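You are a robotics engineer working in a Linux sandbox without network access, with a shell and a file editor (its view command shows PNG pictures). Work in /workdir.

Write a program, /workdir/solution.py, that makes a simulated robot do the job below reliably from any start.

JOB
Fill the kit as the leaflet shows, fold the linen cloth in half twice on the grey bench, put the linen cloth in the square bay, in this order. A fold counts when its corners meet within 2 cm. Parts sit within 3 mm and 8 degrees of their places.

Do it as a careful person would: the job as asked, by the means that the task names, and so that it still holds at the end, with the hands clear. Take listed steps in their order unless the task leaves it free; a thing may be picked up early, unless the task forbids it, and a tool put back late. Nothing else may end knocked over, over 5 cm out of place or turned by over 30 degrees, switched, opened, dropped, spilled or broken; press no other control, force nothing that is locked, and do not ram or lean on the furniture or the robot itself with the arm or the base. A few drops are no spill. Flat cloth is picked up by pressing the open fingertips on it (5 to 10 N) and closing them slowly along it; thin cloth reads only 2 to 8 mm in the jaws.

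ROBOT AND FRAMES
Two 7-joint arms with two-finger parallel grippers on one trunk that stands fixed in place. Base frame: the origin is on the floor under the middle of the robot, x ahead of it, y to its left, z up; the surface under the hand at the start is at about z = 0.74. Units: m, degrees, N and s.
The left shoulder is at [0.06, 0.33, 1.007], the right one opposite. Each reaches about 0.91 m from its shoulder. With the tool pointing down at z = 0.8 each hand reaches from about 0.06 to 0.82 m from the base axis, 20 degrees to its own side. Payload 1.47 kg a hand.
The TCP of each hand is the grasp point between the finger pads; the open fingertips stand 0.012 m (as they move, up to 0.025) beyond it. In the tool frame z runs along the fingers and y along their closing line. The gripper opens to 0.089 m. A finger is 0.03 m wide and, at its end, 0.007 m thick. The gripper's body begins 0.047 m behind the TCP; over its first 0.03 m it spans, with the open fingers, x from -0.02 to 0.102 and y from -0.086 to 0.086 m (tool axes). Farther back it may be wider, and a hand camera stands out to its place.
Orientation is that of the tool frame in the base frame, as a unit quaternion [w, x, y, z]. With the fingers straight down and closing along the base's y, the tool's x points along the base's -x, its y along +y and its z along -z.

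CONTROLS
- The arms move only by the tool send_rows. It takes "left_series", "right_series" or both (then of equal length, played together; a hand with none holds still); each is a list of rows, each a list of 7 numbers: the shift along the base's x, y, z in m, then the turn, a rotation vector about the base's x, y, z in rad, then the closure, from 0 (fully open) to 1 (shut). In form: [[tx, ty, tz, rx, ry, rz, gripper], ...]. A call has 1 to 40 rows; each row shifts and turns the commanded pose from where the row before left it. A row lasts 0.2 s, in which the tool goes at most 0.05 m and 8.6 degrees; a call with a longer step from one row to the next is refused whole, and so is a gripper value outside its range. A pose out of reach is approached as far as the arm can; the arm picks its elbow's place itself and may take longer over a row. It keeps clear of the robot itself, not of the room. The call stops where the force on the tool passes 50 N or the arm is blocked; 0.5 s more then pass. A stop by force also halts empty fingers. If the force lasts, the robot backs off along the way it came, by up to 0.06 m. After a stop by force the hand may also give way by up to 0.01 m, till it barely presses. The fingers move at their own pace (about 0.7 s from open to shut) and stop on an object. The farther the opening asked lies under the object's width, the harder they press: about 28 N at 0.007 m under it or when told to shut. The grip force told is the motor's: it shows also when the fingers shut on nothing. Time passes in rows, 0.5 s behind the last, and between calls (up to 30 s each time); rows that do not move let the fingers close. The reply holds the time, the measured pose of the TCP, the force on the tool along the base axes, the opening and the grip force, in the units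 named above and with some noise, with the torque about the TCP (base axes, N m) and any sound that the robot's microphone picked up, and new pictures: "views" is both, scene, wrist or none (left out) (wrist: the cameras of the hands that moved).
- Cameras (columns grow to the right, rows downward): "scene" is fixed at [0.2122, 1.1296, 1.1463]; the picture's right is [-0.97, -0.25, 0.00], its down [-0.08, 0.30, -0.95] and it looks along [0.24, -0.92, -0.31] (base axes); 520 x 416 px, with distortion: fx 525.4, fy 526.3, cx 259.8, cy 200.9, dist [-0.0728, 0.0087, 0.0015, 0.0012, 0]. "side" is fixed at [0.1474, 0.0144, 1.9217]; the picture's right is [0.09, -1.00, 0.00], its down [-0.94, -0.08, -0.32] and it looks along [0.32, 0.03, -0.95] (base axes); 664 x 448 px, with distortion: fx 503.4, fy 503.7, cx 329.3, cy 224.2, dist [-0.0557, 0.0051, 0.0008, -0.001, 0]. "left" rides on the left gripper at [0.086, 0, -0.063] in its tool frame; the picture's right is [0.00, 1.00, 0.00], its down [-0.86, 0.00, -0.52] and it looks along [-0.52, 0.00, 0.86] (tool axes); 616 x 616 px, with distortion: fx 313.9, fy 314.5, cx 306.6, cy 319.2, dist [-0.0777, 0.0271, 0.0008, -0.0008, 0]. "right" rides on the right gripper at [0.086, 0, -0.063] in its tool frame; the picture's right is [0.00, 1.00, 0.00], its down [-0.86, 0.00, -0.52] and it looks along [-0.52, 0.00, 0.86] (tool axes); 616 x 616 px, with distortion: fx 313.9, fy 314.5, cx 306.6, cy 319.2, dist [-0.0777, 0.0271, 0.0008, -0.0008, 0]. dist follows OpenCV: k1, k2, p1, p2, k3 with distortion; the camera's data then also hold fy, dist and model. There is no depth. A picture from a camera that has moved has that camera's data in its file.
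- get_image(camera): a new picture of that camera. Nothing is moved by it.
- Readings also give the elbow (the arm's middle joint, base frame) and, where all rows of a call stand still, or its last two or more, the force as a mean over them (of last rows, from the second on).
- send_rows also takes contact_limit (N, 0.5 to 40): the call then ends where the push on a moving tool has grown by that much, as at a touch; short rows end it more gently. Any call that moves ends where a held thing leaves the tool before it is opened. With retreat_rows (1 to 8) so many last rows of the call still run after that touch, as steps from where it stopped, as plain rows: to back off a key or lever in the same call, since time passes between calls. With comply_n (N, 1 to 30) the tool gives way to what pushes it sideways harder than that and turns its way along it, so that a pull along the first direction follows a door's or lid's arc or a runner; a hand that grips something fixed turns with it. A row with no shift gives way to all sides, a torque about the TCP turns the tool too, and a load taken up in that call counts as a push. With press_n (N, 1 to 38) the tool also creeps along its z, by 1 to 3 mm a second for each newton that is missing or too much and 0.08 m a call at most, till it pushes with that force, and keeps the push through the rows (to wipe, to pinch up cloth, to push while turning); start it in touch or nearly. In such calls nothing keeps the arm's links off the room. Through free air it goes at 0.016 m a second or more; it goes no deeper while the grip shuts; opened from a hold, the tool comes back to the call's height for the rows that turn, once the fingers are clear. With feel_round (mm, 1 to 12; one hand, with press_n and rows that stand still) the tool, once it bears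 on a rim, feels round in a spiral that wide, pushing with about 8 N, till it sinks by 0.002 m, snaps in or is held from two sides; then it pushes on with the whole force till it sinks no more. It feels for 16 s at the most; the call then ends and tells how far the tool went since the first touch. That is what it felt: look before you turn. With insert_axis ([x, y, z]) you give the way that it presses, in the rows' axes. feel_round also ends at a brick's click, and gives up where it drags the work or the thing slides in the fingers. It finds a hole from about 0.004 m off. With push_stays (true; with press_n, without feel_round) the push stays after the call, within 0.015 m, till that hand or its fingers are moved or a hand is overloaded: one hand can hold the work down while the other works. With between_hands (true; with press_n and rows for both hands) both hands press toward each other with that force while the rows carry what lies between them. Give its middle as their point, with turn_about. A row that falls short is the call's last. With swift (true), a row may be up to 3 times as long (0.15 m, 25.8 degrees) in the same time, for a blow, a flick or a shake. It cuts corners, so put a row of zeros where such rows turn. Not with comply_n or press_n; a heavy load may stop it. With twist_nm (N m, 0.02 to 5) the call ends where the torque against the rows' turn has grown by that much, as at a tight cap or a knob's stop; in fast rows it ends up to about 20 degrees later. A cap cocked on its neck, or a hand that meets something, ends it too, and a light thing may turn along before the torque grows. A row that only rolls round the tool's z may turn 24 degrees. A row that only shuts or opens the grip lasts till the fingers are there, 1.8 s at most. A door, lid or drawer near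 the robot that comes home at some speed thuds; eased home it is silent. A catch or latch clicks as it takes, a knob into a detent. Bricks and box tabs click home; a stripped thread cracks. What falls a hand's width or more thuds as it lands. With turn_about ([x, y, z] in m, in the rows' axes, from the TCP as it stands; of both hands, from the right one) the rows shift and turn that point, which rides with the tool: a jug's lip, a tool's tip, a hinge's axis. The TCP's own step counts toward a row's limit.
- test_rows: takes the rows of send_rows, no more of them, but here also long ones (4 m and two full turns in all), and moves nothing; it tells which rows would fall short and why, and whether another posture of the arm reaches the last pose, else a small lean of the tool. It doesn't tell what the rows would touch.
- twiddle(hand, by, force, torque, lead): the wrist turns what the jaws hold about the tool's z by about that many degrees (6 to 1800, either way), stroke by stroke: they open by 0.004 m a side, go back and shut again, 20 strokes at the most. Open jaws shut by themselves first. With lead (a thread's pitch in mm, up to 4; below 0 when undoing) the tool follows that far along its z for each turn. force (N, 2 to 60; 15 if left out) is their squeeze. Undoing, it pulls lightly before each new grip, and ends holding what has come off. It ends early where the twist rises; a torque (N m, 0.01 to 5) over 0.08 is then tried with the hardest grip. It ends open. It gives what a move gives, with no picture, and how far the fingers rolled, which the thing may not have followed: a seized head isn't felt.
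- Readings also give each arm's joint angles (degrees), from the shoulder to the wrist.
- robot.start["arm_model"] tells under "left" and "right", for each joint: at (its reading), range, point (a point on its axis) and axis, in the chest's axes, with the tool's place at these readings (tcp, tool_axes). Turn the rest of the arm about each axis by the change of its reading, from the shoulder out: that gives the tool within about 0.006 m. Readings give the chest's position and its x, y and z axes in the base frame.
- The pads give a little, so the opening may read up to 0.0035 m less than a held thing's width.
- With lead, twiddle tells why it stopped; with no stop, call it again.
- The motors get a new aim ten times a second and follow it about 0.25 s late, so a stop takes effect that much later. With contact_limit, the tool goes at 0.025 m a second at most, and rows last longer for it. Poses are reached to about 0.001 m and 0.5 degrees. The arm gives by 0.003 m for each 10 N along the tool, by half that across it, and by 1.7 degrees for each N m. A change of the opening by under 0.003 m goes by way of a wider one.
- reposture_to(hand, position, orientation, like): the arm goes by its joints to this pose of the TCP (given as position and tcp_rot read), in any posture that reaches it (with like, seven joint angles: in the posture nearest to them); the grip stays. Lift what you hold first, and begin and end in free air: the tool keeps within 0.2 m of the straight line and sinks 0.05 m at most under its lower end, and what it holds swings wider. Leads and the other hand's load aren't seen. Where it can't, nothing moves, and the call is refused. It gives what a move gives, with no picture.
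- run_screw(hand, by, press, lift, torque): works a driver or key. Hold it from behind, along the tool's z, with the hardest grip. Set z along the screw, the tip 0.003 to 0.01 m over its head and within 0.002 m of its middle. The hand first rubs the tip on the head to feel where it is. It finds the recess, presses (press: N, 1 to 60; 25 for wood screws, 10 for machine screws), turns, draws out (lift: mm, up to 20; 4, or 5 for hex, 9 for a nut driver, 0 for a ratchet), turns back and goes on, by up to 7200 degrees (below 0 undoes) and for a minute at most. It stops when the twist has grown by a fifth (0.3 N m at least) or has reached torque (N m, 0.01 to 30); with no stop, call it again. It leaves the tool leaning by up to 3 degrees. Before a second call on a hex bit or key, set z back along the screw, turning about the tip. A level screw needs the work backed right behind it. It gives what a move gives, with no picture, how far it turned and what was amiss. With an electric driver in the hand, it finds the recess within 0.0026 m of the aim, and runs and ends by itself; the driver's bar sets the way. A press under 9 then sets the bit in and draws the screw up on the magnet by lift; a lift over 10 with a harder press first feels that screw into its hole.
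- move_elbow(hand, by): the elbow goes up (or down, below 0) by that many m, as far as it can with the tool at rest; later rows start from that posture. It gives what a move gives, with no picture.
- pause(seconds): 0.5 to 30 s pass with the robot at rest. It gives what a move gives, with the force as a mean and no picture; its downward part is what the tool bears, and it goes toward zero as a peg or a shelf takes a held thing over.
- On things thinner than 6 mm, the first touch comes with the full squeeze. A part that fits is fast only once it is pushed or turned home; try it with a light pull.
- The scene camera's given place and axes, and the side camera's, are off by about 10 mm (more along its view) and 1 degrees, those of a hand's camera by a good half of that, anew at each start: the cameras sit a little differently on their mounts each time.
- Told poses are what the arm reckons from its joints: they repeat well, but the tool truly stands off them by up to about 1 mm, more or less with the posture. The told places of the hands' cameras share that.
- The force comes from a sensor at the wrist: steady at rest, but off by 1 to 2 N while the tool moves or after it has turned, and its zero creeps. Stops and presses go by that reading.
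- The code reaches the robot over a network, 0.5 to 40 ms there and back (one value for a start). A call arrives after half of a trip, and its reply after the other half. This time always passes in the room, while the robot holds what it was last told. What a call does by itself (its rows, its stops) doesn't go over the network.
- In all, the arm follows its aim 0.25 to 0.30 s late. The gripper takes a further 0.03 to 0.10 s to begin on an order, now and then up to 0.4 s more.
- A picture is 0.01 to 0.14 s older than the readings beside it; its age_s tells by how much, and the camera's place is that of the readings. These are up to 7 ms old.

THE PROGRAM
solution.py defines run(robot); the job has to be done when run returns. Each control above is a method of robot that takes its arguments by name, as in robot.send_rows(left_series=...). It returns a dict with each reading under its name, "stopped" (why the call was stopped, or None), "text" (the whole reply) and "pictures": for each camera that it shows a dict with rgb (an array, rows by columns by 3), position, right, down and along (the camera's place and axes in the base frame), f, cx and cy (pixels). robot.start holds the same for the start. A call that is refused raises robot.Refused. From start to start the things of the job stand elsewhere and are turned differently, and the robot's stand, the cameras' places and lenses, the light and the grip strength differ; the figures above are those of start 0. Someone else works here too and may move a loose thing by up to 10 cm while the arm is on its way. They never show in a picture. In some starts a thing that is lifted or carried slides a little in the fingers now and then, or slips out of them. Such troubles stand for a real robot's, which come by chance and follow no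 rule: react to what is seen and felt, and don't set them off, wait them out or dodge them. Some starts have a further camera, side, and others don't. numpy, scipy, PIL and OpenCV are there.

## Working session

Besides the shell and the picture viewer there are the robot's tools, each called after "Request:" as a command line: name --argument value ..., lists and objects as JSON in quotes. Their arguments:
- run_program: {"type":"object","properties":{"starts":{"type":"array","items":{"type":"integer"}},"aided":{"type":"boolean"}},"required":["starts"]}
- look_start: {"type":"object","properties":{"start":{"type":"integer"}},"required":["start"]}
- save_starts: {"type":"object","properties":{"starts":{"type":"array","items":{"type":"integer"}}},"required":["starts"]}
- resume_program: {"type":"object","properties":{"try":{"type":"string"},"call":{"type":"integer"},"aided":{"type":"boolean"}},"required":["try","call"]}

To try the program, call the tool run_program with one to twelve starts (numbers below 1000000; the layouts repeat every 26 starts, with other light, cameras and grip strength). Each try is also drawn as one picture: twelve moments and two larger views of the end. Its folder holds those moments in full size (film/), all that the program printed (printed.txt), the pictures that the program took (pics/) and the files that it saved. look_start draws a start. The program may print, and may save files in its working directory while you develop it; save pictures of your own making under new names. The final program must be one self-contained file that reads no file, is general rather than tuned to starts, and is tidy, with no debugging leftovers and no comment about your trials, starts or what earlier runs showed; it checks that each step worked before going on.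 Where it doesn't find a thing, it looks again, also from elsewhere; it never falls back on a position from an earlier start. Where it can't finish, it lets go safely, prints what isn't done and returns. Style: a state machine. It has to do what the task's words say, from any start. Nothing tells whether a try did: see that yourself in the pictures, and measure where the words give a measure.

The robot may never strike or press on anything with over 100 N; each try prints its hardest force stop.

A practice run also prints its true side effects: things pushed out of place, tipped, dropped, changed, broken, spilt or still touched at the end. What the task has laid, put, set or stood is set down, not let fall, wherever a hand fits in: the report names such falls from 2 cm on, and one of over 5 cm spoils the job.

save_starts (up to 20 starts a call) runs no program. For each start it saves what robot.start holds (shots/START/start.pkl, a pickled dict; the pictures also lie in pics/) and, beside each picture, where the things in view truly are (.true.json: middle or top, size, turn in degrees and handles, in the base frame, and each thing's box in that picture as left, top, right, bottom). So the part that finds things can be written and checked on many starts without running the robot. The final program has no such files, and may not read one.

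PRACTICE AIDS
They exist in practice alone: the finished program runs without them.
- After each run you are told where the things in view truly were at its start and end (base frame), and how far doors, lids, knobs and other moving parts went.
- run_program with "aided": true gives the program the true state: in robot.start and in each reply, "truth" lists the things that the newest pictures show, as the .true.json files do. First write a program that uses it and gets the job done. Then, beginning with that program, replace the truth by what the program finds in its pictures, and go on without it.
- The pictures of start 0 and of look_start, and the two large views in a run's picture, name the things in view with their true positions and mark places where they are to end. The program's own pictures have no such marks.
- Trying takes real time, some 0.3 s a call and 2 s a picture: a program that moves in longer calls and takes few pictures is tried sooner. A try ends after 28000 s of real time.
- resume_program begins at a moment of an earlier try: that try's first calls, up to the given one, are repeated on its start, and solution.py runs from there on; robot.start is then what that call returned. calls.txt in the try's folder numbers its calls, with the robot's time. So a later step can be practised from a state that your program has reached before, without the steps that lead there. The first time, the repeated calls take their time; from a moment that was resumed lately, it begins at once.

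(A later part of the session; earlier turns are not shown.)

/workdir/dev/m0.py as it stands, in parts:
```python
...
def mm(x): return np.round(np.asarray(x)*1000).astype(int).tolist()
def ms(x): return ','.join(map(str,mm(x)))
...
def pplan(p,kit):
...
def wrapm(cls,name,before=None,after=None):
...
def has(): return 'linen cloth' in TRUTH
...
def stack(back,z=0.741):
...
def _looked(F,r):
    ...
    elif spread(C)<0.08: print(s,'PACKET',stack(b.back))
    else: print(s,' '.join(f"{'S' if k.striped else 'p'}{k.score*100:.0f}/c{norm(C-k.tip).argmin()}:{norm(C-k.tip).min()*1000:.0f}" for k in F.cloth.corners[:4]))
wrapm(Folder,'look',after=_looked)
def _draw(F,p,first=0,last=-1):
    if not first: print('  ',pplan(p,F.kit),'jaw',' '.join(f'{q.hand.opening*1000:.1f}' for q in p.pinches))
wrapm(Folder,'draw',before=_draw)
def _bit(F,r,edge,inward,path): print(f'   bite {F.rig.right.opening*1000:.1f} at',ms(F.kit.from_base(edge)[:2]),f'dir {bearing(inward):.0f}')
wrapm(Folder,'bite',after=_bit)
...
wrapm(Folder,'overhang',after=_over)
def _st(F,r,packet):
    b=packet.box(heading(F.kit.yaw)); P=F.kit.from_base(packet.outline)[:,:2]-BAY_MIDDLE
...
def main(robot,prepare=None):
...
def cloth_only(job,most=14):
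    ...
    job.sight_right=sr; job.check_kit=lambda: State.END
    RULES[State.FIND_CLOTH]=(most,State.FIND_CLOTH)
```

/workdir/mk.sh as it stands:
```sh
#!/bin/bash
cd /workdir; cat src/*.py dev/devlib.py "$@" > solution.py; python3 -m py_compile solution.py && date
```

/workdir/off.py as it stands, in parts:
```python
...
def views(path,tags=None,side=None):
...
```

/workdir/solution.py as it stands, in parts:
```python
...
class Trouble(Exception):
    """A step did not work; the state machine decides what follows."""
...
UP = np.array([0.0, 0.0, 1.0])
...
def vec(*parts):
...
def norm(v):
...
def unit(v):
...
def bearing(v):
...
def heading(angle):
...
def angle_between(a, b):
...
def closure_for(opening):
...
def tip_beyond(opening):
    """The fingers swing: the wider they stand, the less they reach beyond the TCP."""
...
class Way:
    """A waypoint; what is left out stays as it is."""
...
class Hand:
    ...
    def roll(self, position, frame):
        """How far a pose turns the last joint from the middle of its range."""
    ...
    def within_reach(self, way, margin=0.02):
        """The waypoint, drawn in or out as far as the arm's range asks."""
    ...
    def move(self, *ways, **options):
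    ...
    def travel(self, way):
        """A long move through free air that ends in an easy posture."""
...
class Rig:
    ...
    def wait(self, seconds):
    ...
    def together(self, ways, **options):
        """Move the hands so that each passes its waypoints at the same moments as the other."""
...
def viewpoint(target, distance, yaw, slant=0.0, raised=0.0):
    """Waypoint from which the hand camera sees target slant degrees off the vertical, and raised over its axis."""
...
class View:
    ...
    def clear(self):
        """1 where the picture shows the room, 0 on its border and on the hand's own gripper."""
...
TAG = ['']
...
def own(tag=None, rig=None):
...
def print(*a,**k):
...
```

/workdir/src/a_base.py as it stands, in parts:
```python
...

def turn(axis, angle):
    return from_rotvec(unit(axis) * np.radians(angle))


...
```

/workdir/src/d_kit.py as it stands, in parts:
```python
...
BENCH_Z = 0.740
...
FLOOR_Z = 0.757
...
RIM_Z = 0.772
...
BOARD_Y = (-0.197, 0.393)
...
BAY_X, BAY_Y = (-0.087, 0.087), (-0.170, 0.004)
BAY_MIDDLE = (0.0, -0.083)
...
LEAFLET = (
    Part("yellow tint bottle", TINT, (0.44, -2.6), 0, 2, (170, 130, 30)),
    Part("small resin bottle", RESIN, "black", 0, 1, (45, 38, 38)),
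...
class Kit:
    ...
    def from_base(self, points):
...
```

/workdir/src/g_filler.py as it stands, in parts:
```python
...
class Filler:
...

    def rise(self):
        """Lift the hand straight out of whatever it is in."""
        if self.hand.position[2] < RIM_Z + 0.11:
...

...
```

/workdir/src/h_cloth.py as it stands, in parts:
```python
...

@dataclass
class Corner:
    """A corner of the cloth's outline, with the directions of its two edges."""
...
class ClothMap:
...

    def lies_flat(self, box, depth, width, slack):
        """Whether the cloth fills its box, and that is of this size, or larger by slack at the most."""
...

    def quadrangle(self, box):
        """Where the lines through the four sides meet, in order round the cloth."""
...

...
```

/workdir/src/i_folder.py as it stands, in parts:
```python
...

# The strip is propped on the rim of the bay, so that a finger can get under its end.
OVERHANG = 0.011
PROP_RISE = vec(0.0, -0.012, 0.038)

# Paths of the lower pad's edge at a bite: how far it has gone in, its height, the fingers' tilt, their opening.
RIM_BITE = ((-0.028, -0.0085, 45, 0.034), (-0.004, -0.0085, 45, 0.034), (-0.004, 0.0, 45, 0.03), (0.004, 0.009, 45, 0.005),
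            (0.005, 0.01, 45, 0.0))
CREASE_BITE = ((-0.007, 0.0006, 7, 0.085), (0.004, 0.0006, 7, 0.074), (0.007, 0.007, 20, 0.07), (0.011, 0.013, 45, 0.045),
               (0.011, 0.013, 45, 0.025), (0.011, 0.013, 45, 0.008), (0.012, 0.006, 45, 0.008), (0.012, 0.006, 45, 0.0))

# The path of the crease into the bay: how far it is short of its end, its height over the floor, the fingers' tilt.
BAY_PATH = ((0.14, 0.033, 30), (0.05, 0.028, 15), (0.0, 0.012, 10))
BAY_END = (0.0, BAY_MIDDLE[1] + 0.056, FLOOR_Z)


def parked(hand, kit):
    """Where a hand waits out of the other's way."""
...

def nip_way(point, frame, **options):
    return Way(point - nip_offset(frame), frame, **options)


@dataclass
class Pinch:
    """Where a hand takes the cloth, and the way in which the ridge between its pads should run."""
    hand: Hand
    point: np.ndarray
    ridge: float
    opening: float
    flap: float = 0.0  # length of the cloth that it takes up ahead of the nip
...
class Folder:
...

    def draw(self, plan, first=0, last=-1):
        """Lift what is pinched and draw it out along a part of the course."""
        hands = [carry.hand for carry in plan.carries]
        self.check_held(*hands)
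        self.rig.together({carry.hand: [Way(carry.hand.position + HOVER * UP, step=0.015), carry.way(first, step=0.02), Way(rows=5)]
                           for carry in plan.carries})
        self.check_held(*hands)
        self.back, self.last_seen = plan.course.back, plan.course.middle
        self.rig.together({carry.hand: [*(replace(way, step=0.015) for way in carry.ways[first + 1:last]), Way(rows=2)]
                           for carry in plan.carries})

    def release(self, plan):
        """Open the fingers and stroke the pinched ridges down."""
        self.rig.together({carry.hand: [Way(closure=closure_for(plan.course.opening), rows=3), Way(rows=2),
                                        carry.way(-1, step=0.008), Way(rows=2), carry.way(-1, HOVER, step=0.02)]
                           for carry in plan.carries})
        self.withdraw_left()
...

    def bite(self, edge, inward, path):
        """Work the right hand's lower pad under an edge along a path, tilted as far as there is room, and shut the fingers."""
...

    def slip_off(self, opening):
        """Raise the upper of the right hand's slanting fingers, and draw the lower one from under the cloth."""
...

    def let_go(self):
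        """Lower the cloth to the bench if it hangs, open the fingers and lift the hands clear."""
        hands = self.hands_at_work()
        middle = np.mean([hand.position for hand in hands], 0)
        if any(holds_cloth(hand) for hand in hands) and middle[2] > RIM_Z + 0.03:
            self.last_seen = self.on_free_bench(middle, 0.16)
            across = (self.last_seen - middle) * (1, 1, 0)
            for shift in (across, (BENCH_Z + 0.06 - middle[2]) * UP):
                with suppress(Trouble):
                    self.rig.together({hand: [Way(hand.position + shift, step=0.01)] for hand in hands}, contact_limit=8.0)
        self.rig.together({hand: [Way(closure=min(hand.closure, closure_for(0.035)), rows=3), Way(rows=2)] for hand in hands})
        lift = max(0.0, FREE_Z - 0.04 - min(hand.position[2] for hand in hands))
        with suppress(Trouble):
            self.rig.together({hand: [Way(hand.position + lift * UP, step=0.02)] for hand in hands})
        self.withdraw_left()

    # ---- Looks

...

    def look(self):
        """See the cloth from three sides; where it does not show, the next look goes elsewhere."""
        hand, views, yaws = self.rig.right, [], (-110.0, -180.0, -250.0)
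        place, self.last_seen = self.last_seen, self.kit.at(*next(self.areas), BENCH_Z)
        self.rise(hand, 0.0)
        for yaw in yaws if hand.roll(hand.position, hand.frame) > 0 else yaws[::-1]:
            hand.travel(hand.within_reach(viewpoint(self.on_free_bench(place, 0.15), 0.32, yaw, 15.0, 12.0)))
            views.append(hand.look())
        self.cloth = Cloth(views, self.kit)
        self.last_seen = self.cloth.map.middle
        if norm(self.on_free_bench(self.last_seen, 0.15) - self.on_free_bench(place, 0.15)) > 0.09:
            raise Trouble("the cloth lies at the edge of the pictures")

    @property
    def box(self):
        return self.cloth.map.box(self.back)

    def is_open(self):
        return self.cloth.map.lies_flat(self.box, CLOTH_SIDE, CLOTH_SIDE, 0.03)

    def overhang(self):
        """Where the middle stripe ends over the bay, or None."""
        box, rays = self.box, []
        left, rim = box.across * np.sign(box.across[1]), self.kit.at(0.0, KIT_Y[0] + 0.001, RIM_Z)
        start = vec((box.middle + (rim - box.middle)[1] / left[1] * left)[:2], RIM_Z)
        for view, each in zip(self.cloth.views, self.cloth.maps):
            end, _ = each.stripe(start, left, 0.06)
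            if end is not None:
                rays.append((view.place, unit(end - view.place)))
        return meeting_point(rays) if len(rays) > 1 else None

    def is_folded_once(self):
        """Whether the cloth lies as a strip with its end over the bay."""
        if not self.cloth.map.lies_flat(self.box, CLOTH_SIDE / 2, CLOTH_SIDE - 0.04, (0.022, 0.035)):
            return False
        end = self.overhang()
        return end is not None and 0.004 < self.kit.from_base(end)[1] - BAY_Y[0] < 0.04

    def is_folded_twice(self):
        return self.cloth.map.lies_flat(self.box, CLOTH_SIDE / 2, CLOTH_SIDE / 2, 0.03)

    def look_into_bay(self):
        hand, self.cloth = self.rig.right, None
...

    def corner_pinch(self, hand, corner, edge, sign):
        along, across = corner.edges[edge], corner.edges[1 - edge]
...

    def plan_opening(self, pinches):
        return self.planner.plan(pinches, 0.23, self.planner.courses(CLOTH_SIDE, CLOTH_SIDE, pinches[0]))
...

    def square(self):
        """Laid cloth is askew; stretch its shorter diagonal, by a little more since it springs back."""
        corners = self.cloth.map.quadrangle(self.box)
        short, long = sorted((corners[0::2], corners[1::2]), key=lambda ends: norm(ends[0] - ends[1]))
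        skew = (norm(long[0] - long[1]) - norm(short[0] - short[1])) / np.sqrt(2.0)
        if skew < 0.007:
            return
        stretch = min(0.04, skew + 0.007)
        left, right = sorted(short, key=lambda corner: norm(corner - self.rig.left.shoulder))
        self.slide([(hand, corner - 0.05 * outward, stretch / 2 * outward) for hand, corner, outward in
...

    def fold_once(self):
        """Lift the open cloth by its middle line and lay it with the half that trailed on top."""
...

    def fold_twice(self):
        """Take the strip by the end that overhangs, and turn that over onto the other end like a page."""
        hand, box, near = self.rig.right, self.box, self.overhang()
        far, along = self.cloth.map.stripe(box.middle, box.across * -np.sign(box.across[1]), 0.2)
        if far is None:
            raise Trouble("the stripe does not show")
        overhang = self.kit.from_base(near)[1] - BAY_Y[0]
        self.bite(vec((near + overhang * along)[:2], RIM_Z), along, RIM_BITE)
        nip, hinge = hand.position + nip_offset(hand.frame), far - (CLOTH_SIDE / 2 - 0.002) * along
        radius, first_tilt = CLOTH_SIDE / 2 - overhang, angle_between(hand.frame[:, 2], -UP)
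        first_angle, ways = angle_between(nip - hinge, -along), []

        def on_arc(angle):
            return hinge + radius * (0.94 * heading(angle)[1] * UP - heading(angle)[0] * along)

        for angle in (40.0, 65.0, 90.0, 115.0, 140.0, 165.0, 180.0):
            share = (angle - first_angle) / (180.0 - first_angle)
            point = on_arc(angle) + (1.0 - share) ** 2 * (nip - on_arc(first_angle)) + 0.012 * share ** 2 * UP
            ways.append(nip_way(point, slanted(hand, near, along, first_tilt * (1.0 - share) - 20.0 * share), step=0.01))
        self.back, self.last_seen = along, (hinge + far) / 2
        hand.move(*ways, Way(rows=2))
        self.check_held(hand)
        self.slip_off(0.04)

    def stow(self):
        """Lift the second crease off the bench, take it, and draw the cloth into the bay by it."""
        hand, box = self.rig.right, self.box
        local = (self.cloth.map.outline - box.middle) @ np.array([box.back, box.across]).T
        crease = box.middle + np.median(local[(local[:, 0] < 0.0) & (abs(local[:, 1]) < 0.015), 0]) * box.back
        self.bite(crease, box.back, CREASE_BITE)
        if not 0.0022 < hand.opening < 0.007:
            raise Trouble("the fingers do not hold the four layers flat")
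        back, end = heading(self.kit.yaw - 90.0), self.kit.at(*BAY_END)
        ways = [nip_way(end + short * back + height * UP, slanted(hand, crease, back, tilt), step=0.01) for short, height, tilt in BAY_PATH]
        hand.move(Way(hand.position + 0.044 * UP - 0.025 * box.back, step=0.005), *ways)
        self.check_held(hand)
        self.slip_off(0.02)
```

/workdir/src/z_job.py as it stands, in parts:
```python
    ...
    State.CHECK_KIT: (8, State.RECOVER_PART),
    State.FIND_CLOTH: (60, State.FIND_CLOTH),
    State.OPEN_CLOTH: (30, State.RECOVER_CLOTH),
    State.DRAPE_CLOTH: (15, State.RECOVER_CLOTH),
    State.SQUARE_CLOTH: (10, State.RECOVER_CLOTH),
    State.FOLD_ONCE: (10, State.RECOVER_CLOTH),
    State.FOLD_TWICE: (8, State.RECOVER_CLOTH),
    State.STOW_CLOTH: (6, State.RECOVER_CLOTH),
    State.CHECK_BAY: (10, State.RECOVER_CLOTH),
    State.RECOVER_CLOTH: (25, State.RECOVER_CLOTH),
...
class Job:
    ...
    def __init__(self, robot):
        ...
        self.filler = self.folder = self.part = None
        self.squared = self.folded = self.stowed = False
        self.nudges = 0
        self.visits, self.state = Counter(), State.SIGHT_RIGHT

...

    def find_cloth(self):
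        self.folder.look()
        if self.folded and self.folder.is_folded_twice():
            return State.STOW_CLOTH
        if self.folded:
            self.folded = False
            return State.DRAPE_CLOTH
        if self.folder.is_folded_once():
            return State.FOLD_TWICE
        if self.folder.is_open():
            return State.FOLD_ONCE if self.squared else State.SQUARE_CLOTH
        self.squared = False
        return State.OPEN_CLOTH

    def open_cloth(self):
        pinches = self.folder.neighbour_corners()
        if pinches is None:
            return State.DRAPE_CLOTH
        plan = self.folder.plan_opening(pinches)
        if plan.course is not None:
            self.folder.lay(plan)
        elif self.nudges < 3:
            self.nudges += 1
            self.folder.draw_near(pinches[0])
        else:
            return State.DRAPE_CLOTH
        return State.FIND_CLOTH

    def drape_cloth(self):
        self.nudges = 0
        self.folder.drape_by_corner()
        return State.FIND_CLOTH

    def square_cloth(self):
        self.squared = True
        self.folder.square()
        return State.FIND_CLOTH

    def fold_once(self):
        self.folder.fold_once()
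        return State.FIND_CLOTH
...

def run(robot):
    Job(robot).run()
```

```bash
cd /workdir; cat > /tmp/edit.py <<'EOF'
import re
p='/workdir/src/i_folder.py'; s=open(p).read()
def sub(a,b,new):
    global s
    i=s.index(a); j=s.index(b,i) if b else len(s)
    s=s[:i]+new+s[j:]
sub('# The strip is propped','def parked','''# The strip is propped on the rim of the bay, so that a finger can get under its end.
OVERHANG = 0.011
PROP_RISE = vec(0.0, -0.012, 0.038)
PROPPED_LENGTH = 0.261
PROP_FOOT = -0.245

# The path of the lower pad's edge under that end: how far it is past the bay's wall and over the rim, and the opening.
BITE_PATH = ((-0.028, -0.0085, 0.034), (-0.004, -0.0085, 0.034), (-0.004, 0.0, 0.03), (0.004, 0.009, 0.005), (0.005, 0.01, 0.0))

# The packet is carried by an arch of this length; the rear pad's way into the bay: how far short of its end, how high.
ARCH_LENGTH = 0.055
BAY_PATH = ((0.12, 0.038), (0.03, 0.03), (0.012, 0.014), (0.0, 0.008))
BAY_END = (0.0, BAY_MIDDLE[1] + 0.02, FLOOR_Z)


''')
sub('def nip_way','@dataclass\nclass Pinch','''def nip_way(point, frame, **options):
    return Way(point - nip_offset(frame), frame, **options)


def pad_way(point, frame, side, opening, **options):
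    """The waypoint that puts the edge of the pad on one side at a point."""
    pad = frame @ vec(0.0, np.sign(frame[:, 1] @ side) * opening / 2, tip_beyond(opening))
    return Way(point - pad, frame, closure_for(opening), **options)


''')
sub('    def draw(self, plan','    def release','''    def draw(self, plan, first=0, last=-1):
        """Lift what is pinched and draw it out along a part of the course."""
        hands = [carry.hand for carry in plan.carries]
        self.check_held(*hands)
        self.rig.together({hand: [Way(hand.position + HOVER * UP, step=0.015)] for hand in hands})
        spread = {carry.hand: carry.way(first, step=0.02) for carry in plan.carries}
        widening = np.diff([norm(np.ptp([each.position for each in ends], 0)) for ends in (hands, spread.values())])
        if self.rig.together({hand: [way] for hand, way in spread.items()}, **({"contact_limit": 8.0} if widening > 0.01 else {})):
            raise Trouble("the cloth is taut between the hands")
        self.rig.wait(1.0)
        self.check_held(*hands)
        self.back, self.last_seen = plan.course.back, plan.course.middle
        self.rig.together({carry.hand: [*(replace(way, step=0.015) for way in carry.ways[first + 1:last]), Way(rows=2)]
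                           for carry in plan.carries})

''')
sub('    def bite(self','    def slip_off','''    def reach_for(self, way, point):
        """Bring the right hand down to just over a waypoint, unless the cloth near a point has moved."""
        hand = self.rig.right
        self.rise(hand, way.closure)
        hand.travel(hand.within_reach(Way(way.position + 0.12 * UP, way.frame), 0.008))
        self.check_unmoved(hand, point)
        hand.move(Way(way.position + 0.02 * UP, step=0.02))

    def bite(self, wall, outward):
        """Work the right hand's lower pad under what overhangs the bay's wall, tilted as far as there is room, and shut the fingers."""
        hand = self.rig.right
        for tilt in (45.0, 40.0, 35.0, 30.0):
            ways = [pad_way(wall + past * outward + height * UP, slanted(hand, wall, outward, tilt), -outward, opening, step=0.005, rows=5)
                    for past, height, opening in BITE_PATH]
            if all(self.planner.allows(hand, way) for way in ways):
                break
        else:
            raise Trouble("the hand cannot get at the cloth's end")
        self.reach_for(ways[0], wall + 0.1 * outward)
        hand.move(*(move for way in ways for move in (way, Way(rows=2))))
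        self.check_held(hand)

''')
sub('    def let_go(self','    # ---- Looks','''    def let_go(self):
        """Lower the cloth to the bench if it hangs, open the fingers and lift the hands clear."""
        hands = self.hands_at_work()
        middle = np.mean([hand.position for hand in hands], 0)
        if any(holds_cloth(hand) for hand in hands) and middle[2] > RIM_Z + 0.05:
            self.last_seen = self.on_free_bench(middle, 0.28)
            for shift in ((self.last_seen - middle) * (1, 1, 0), vec(-0.05, 0.0, BENCH_Z + 0.06 - middle[2])):
                with suppress(Trouble):
                    self.rig.together({hand: [hand.within_reach(Way(hand.position + shift, hand.frame, step=0.01), 0.005)]
                                       for hand in hands}, contact_limit=8.0)
        self.rig.together({hand: [Way(closure=min(hand.closure, closure_for(0.035)), rows=3), Way(rows=2)] for hand in hands})
        lift = max(0.0, FREE_Z - 0.04 - min(hand.position[2] for hand in hands))
        with suppress(Trouble):
            self.rig.together({hand: [Way(hand.position + lift * UP, step=0.02)] for hand in hands})
        self.withdraw_left()

''')
sub('    def look(self)','    def look_into_bay','''    def look(self):
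        """See the cloth from three sides; where it does not show, the next look goes elsewhere."""
        hand, yaws = self.rig.right, (-110.0, -180.0, -250.0)
        self.rise(hand, 0.0)
        for _ in range(3):
            views, place, self.last_seen = [], self.on_free_bench(self.last_seen, 0.15), self.kit.at(*next(self.areas), BENCH_Z)
            for yaw in yaws if hand.roll(hand.position, hand.frame) > 0 else yaws[::-1]:
                hand.travel(hand.within_reach(viewpoint(place, 0.32, yaw, 15.0, 12.0)))
                views.append(hand.look())
            self.cloth = Cloth(views, self.kit)
            self.last_seen = self.cloth.map.middle
            if norm(self.on_free_bench(self.last_seen, 0.15) - place) < 0.09:
                return
        raise Trouble("the cloth lies at the edge of the pictures")

    @property
    def box(self):
        return self.cloth.map.box(self.back)

    def is_open(self):
        return self.cloth.map.lies_flat(self.box, CLOTH_SIDE, CLOTH_SIDE, 0.03, 0.87)

    def skew(self):
        """By how much the open cloth is askew, and the ends of its shorter diagonal."""
        corners = self.cloth.map.quadrangle(self.box)
        short, long = sorted((corners[0::2], corners[1::2]), key=lambda ends: norm(ends[0] - ends[1]))
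        return (norm(long[0] - long[1]) - norm(short[0] - short[1])) / np.sqrt(2.0), short

    def strip(self):
        """If the cloth lies folded once with an end over the bay: its middle line, from the bay's wall to its far end."""
        outward, spread = heading(self.kit.yaw - 90.0), self.kit.from_base(self.cloth.map.outline)[:, 1]
        if spread.max() < BOARD_Y[0] or spread.min() > PROP_FOOT - 0.1:
            return None
        part = self.cloth.map.right_of(PROP_FOOT)
        box = part.box(outward)
        if not part.lies_flat(box, box.depth, CLOTH_SIDE / 2, 0.025, 0.88):
            return None
        far, cut = part.quadrangle(box).reshape(2, 2, 3).mean(1)
        wall = far + (cut - far) * (BAY_Y[0] - self.kit.from_base(far)[1]) / ((far - cut) @ outward)
        fits = 0.0 < PROPPED_LENGTH - norm(far - wall) < 0.035 and abs(self.kit.from_base(wall)[0]) < BAY_X[1] - 0.025
        return (wall, far) if fits else None

    def is_folded_twice(self):
        return self.cloth.map.lies_flat(self.box, CLOTH_SIDE / 2, CLOTH_SIDE / 2, 0.016, 0.91)

''')
s=s.replace("CLOTH_SIDE / 2, CLOTH_SIDE / 2, 0.03)\n\n    # ---- Opening","CLOTH_SIDE / 2, CLOTH_SIDE / 2, 0.02, 0.88)\n\n    # ---- Opening")
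sub('    def corner_pinch','    def plan_opening','''    def corner_pinch(self, hand, corner, other):
        """The pinch at a corner, for lifting the edge that leads to another one."""
        edge = int(not other.striped) if corner.striped else int(np.argmax(corner.edges @ (other.tip - corner.tip)))
        along, across = corner.edges[edge], corner.edges[1 - edge]
        ridge = bearing(along if hand is self.rig.left else -along)
        return Pinch(hand, self.on_surface(corner.tip + 0.017 * along + 0.014 * across), ridge, 0.035, 0.03, 45.0)

    def edge_pinches(self):
        """Pinches at pairs of corners that may end one edge, the likeliest first."""
        pairs = [(np.prod([corner.score if corner.striped else 0.55 * corner.score ** 3 for corner in pair]), pair)
                 for pair in itertools.combinations(self.cloth.corners[:6], 2)
                 if 0.09 < norm(pair[0].tip - pair[1].tip) < CLOTH_SIDE + 0.015]
        pairs += [(pair[0].score * pair[1].score * (0.7 - 0.1 * pair[0].edges[1] @ self.back), pair) for pair in self.cloth.map.hems()]
        pairs = [pair for merit, pair in sorted(pairs, key=lambda entry: -entry[0]) if merit > 0.03]
        ends = [sorted(pair, key=lambda corner: norm(corner.tip - self.rig.left.shoulder)) for pair in pairs]
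        return [[self.corner_pinch(self.rig.left, left, right), self.corner_pinch(self.rig.right, right, left)] for left, right in ends]

''')
sub('    def square(self)','    def fold_once','''    def square(self):
        """Stretch the shorter diagonal of the open cloth, by a little more than it lacks since it springs back."""
        skew, ends = self.skew()
        stretch = min(0.04, skew + 0.007)
        left, right = sorted(ends, key=lambda corner: norm(corner - self.rig.left.shoulder))
        self.slide([(hand, corner - 0.05 * outward, stretch / 2 * outward) for hand, corner, outward in
                    ((self.rig.left, left, unit(left - right)), (self.rig.right, right, unit(right - left)))])

''')
sub('    def fold_twice',None,'''    def fold_twice(self):
        """Take the strip by the end that overhangs, and turn that over onto the other end like a page."""
        hand, (wall, far) = self.rig.right, self.strip()
        along, overhang = unit(far - wall), PROPPED_LENGTH - norm(far - wall)
        self.bite(vec(wall[:2], RIM_Z), along)
        start, end = hand.position + nip_offset(hand.frame), far - (0.023 + overhang / 2) * along + 0.012 * UP
        first_tilt, ways = angle_between(hand.frame[:, 2], -UP), []
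        for share in np.linspace(0.0, 1.0, 9)[1:]:
            cosine, sine, _ = heading(180.0 * share)
            point = start + (1.0 - cosine) / 2 * (end - start) + 0.083 * sine * UP
            ways.append(nip_way(point, slanted(hand, wall, along, first_tilt * (1.0 - share) - 20.0 * share), step=0.01))
        self.back, self.last_seen = along, far - CLOTH_SIDE / 4 * along
        hand.move(*ways, Way(rows=2))
        self.check_held(hand)
        self.slip_off(0.04)

    def stow(self):
        """Pin the packet behind its crease, push the crease up to an arch against the pin, and draw the packet into the bay by it."""
        def pinning(point, back, opening, **options):
            return pad_way(point, slanted(hand, pin, back, min(10.0, np.degrees(0.0025 / opening))), back, opening, **options)

        hand, box = self.rig.right, self.box
        pin = self.cloth.map.quadrangle(box)[2:].mean(0) + ARCH_LENGTH * box.back + 0.004 * UP
        down = pinning(pin, box.back, ARCH_LENGTH + 0.008, step=0.005)
        if not self.planner.allows(hand, down):
            raise Trouble("the hand cannot get at the crease")
        self.reach_for(down, pin)
        hand.move(down)
        hand.move(Way(rows=8), press_n=5.0, insert_axis=DOWNWARD)
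        pin[2] += hand.position[2] - down.position[2]
        hand.move(*(pinning(pin, box.back, opening, rows=4) for opening in (0.05, 0.038, 0.025, 0.012, 0.006)),
                  Way(closure=closure_for(HOLD_OPENING)), Way(rows=2))
        if not 0.005 < hand.opening < 0.018:
            raise Trouble("the fingers do not hold all layers")
        back, end = heading(self.kit.yaw - 90.0), self.kit.at(*BAY_END)
        carried = [pinning(pin + 0.05 * UP - 0.04 * box.back, box.back, 0.006, step=0.005),
                   *(pinning(end + short * back + height * UP, back, 0.006, step=0.008) for short, height in BAY_PATH)]
        hand.move(*(replace(way, closure=None) for way in carried), Way(rows=2))
        self.check_held(hand)
        hand.move(pinning(end + 0.01 * UP, back, 0.045, rows=8), pinning(end + 0.022 * UP, back, 0.06, rows=4),
                  pinning(end + 0.08 * UP, back, 0.06, step=0.01))


''')
open(p,'w').write(s)

p='/workdir/src/h_cloth.py'; s=open(p).read()
sub('    def lies_flat','    def quadrangle','''    def lies_flat(self, box, depth, width, slack, share):
        """Whether the cloth fills this share of its box, and that is of this size, or larger by slack at the most."""
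        spare = vec(box.depth - depth, box.width - width)
        return self.area > share * box.depth * box.width and spare.min() > -0.015 and spare.max() < slack

''')
open(p,'w').write(s)

p='/workdir/src/z_job.py'; s=open(p).read()
s=s.replace('''        self.squared = self.folded = self.stowed = False
        self.nudges = 0
        self.visits, self.state = Counter(), State.SIGHT_RIGHT''','''        self.folds, self.stowed = 0, False
        self.visits, self.tries, self.state = Counter(), Counter(), State.SIGHT_RIGHT''')
s=s.replace("State.FIND_CLOTH: (60, State.FIND_CLOTH)","State.FIND_CLOTH: (80, State.CHECK_BAY)")
s=s.replace("State.CHECK_BAY: (10, State.RECOVER_CLOTH)","State.CHECK_BAY: (15, State.RECOVER_CLOTH)")
s=s.replace("State.SQUARE_CLOTH: (10,","State.SQUARE_CLOTH: (20,").replace("State.FOLD_TWICE: (8,","State.FOLD_TWICE: (12,").replace("State.STOW_CLOTH: (6,","State.STOW_CLOTH: (10,")
sub('    def find_cloth','def run(robot)','''    def find_cloth(self):
        """See how the cloth lies, and take the last step that it is ready for and that has tries left."""
        folder = self.folder
        folder.look()
        for state, most, is_ready in ((State.STOW_CLOTH, 3, self.folds == 2 and folder.is_folded_twice()),
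                                      (State.FOLD_TWICE, 2, self.folds > 0 and folder.strip() is not None),
                                      (State.SQUARE_CLOTH, 2, folder.is_open() and folder.skew()[0] > 0.005),
                                      (State.FOLD_ONCE, 2, folder.is_open())):
            if is_ready and self.tries[state] < most:
                self.tries[state] += 1
                return state
        self.folds, self.tries = 0, Counter()
        return State.OPEN_CLOTH

    def open_cloth(self):
        options = self.folder.edge_pinches()[:3]
        if not options or self.visit % 4 == 0:
            return State.DRAPE_CLOTH
        for pinches in options:
            plan = self.folder.plan_opening(pinches)
            if plan.course is not None:
                self.folder.lay(plan)
                return State.FIND_CLOTH
        self.folder.draw_near(options[0][0])
        return State.FIND_CLOTH

    def drape_cloth(self):
        self.folder.drape_by_corner()
        return State.FIND_CLOTH

    def square_cloth(self):
        self.folder.square()
        return State.FIND_CLOTH

    def fold_once(self):
        self.folder.fold_once()
        self.folds = 1
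        return State.FIND_CLOTH

    def fold_twice(self):
        self.folder.fold_twice()
        self.folds = 2
        return State.FIND_CLOTH

    def stow_cloth(self):
        self.folder.stow()
        return State.CHECK_BAY

    def check_bay(self):
        packet = self.folder.look_into_bay()
        self.stowed = self.folds == 2 and self.folder.is_stowed(packet)
        if not self.stowed:
            self.folds = 0
            self.folder.drape(packet.middle, 0.0)
            return State.FIND_CLOTH
        self.rig.right.travel(parked(self.rig.right, self.folder.kit))
        return State.CHECK_KIT

    def recover_cloth(self):
        self.folder.let_go()
        return State.FIND_CLOTH

    def give_up(self):
        seated = self.filler.seated if self.filler else set()
        undone = [f"the {part.name} in its pocket" for part in LEAFLET if part not in seated]
        undone += ["the first fold", "the second fold"][self.folds:] + ["the cloth in the bay"] * (not self.stowed)
        print("Not done: " + (", ".join(undone) or "the last look at the kit"))
        if self.filler and self.filler.grip:
            self.filler.set_down()
        if self.folder and not self.stowed:
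            self.folder.let_go()
        return State.END


''')
open(p,'w').write(s)

p='/workdir/src/g_filler.py'; s=open(p).read()
s=s.replace('''    def rise(self):
        """Lift the hand straight''','''    def set_down(self):
        """Stand the held part in the bay or, failing that, on whatever is below it."""
        self.target = self.parking(self.grip.part)
        with suppress(Trouble):
            self.put()
        if self.grip:
            with suppress(Trouble):
                self.hand.move(Way(vec(self.hand.position[:2], BENCH_Z), step=0.005), contact_limit=4.0)
            self.let_go()

    def rise(self):
        """Lift the hand straight''')
open(p,'w').write(s)
EOF
python3 /tmp/edit.py; grep -n "meeting_point\|stripe(" src/*.py
cat > /tmp/e2.py <<'EOF'
p='/workdir/dev/m0.py'; s=open(p).read()
i=s.index("def _bit("); j=s.index("def _st(")
s=s[:i]+'''def _bit(F,r,edge,inward): print(f'   bite {F.rig.right.opening*1000:.1f} at',ms(F.kit.from_base(edge)[:2]),f'dir {bearing(inward):.0f} len',mm(norm(np.subtract(*F.strip()))))
wrapm(Folder,'bite',after=_bit)
def _ch(F,*hands):
    if TAG[0]=='stow_cloth' or not all(holds_cloth(h) for h in hands): print('   jaw',' '.join(f'{h.opening*1000:.1f}' for h in hands),f'z{hands[0].position[2]:.2f}')
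wrapm(Folder,'check_held',before=_ch)
def _po(F,p,pinches):
    if has(): C=own(); print('   try',' '.join(f'c{norm(C-q.point).argmin()}:{norm(C-q.point).min()*1000:.0f}' for q in pinches),'' if p.course else 'none')
wrapm(Folder,'plan_opening',after=_po)
'''+s[j:]
s=s.replace("RULES[State.FIND_CLOTH]=(most,State.FIND_CLOTH)","RULES[State.FIND_CLOTH]=(most,RULES[State.FIND_CLOTH][1])")
s=s.replace("""    else: print(s,' '.join(f"{'S' if k.striped else 'p'}{k.score*100:.0f}/c{norm(C-k.tip).argmin()}:{norm(C-k.tip).min()*1000:.0f}" for k in F.cloth.corners[:4]))""","    else: print(s)")
s=s.replace("    if not first: print('  ',pplan(p,F.kit),'jaw',' '.join(f'{q.hand.opening*1000:.1f}' for q in p.pinches))","    if not first: print(f'   c{p.cost:.1f} b{bearing(p.course.back):.0f} jaw',' '.join(f'{q.hand.opening*1000:.1f}' for q in p.pinches))")
open(p,'w').write(s)
EOF
python3 /tmp/e2.py
cat > dev/m1.py <<'EOF'
def prep(job):
    cloth_only(job,10)
    def cb():
        F=job.folder
        if job.folds<2: return State.FIND_CLOTH
        try: F.is_stowed(F.look_into_bay())
        except Trouble as t: print('  bay',t,stack(heading(-90),FLOOR_Z))
        return State.END
    job.check_bay=cb
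def run(robot): main(robot,prep)
EOF
./mk.sh dev/m0.py dev/m1.py; python3 -m pyflakes solution.py 2>/dev/null | head; sed -n 110,135p src/d_kit.py
```

```text
src/a_base.py:62:def meeting_point(rays):
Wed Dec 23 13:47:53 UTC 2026
        x, y, _ = np.moveaxis(self.from_base(points), -1, 0)
        under_leaflet = (x > LEAFLET_X[0]) & (y > LEAFLET_Y[0]) & (y < LEAFLET_Y[1])
        return (x > BENCH_FRONT - 0.007) & ~under_leaflet & (on_kit | (self.surface(points) <= BOARD_Z))

    def surface(self, points, margin=0.0):
        """Height of what is under the points, with each step moved outward by margin."""
        x, y, _ = np.moveaxis(self.from_base(points), -1, 0)

        def within(xs, ys, grown):
            return (x > xs[0] - grown) & (x < xs[1] + grown) & (y > ys[0] - grown) & (y < ys[1] + grown)

        return np.select([within(BAY_X, BAY_Y, -margin), within(KIT_X, KIT_Y, margin),
                          within(RAIL_X, KIT_Y, margin + 0.008), within(BOARD_X, BOARD_Y, margin)],
                         [FLOOR_Z, RIM_Z, RAIL_Z, BOARD_Z], BENCH_Z)


def level_grid(xs, ys, z):
    """Points of a level, laid out like an image with x along its rows' index."""
    x, y = np.meshgrid(xs, ys, indexing="ij")
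    return np.stack([x, y, np.full_like(x, z)], -1)


def circle(count):
    angles = np.arange(count) * 2 * np.pi / count
    return np.column_stack([np.cos(angles), np.sin(angles), np.zeros(count)])
```

```bash
cd /workdir; python3 - <<'EOF'
p='/workdir/src/a_base.py'; s=open(p).read()
i=s.index("def meeting_point"); j=s.index("def turn(axis")
open(p,'w').write(s[:i]+s[j:])
EOF
./mk.sh dev/m0.py dev/m1.py
```

```text
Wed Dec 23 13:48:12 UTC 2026
```

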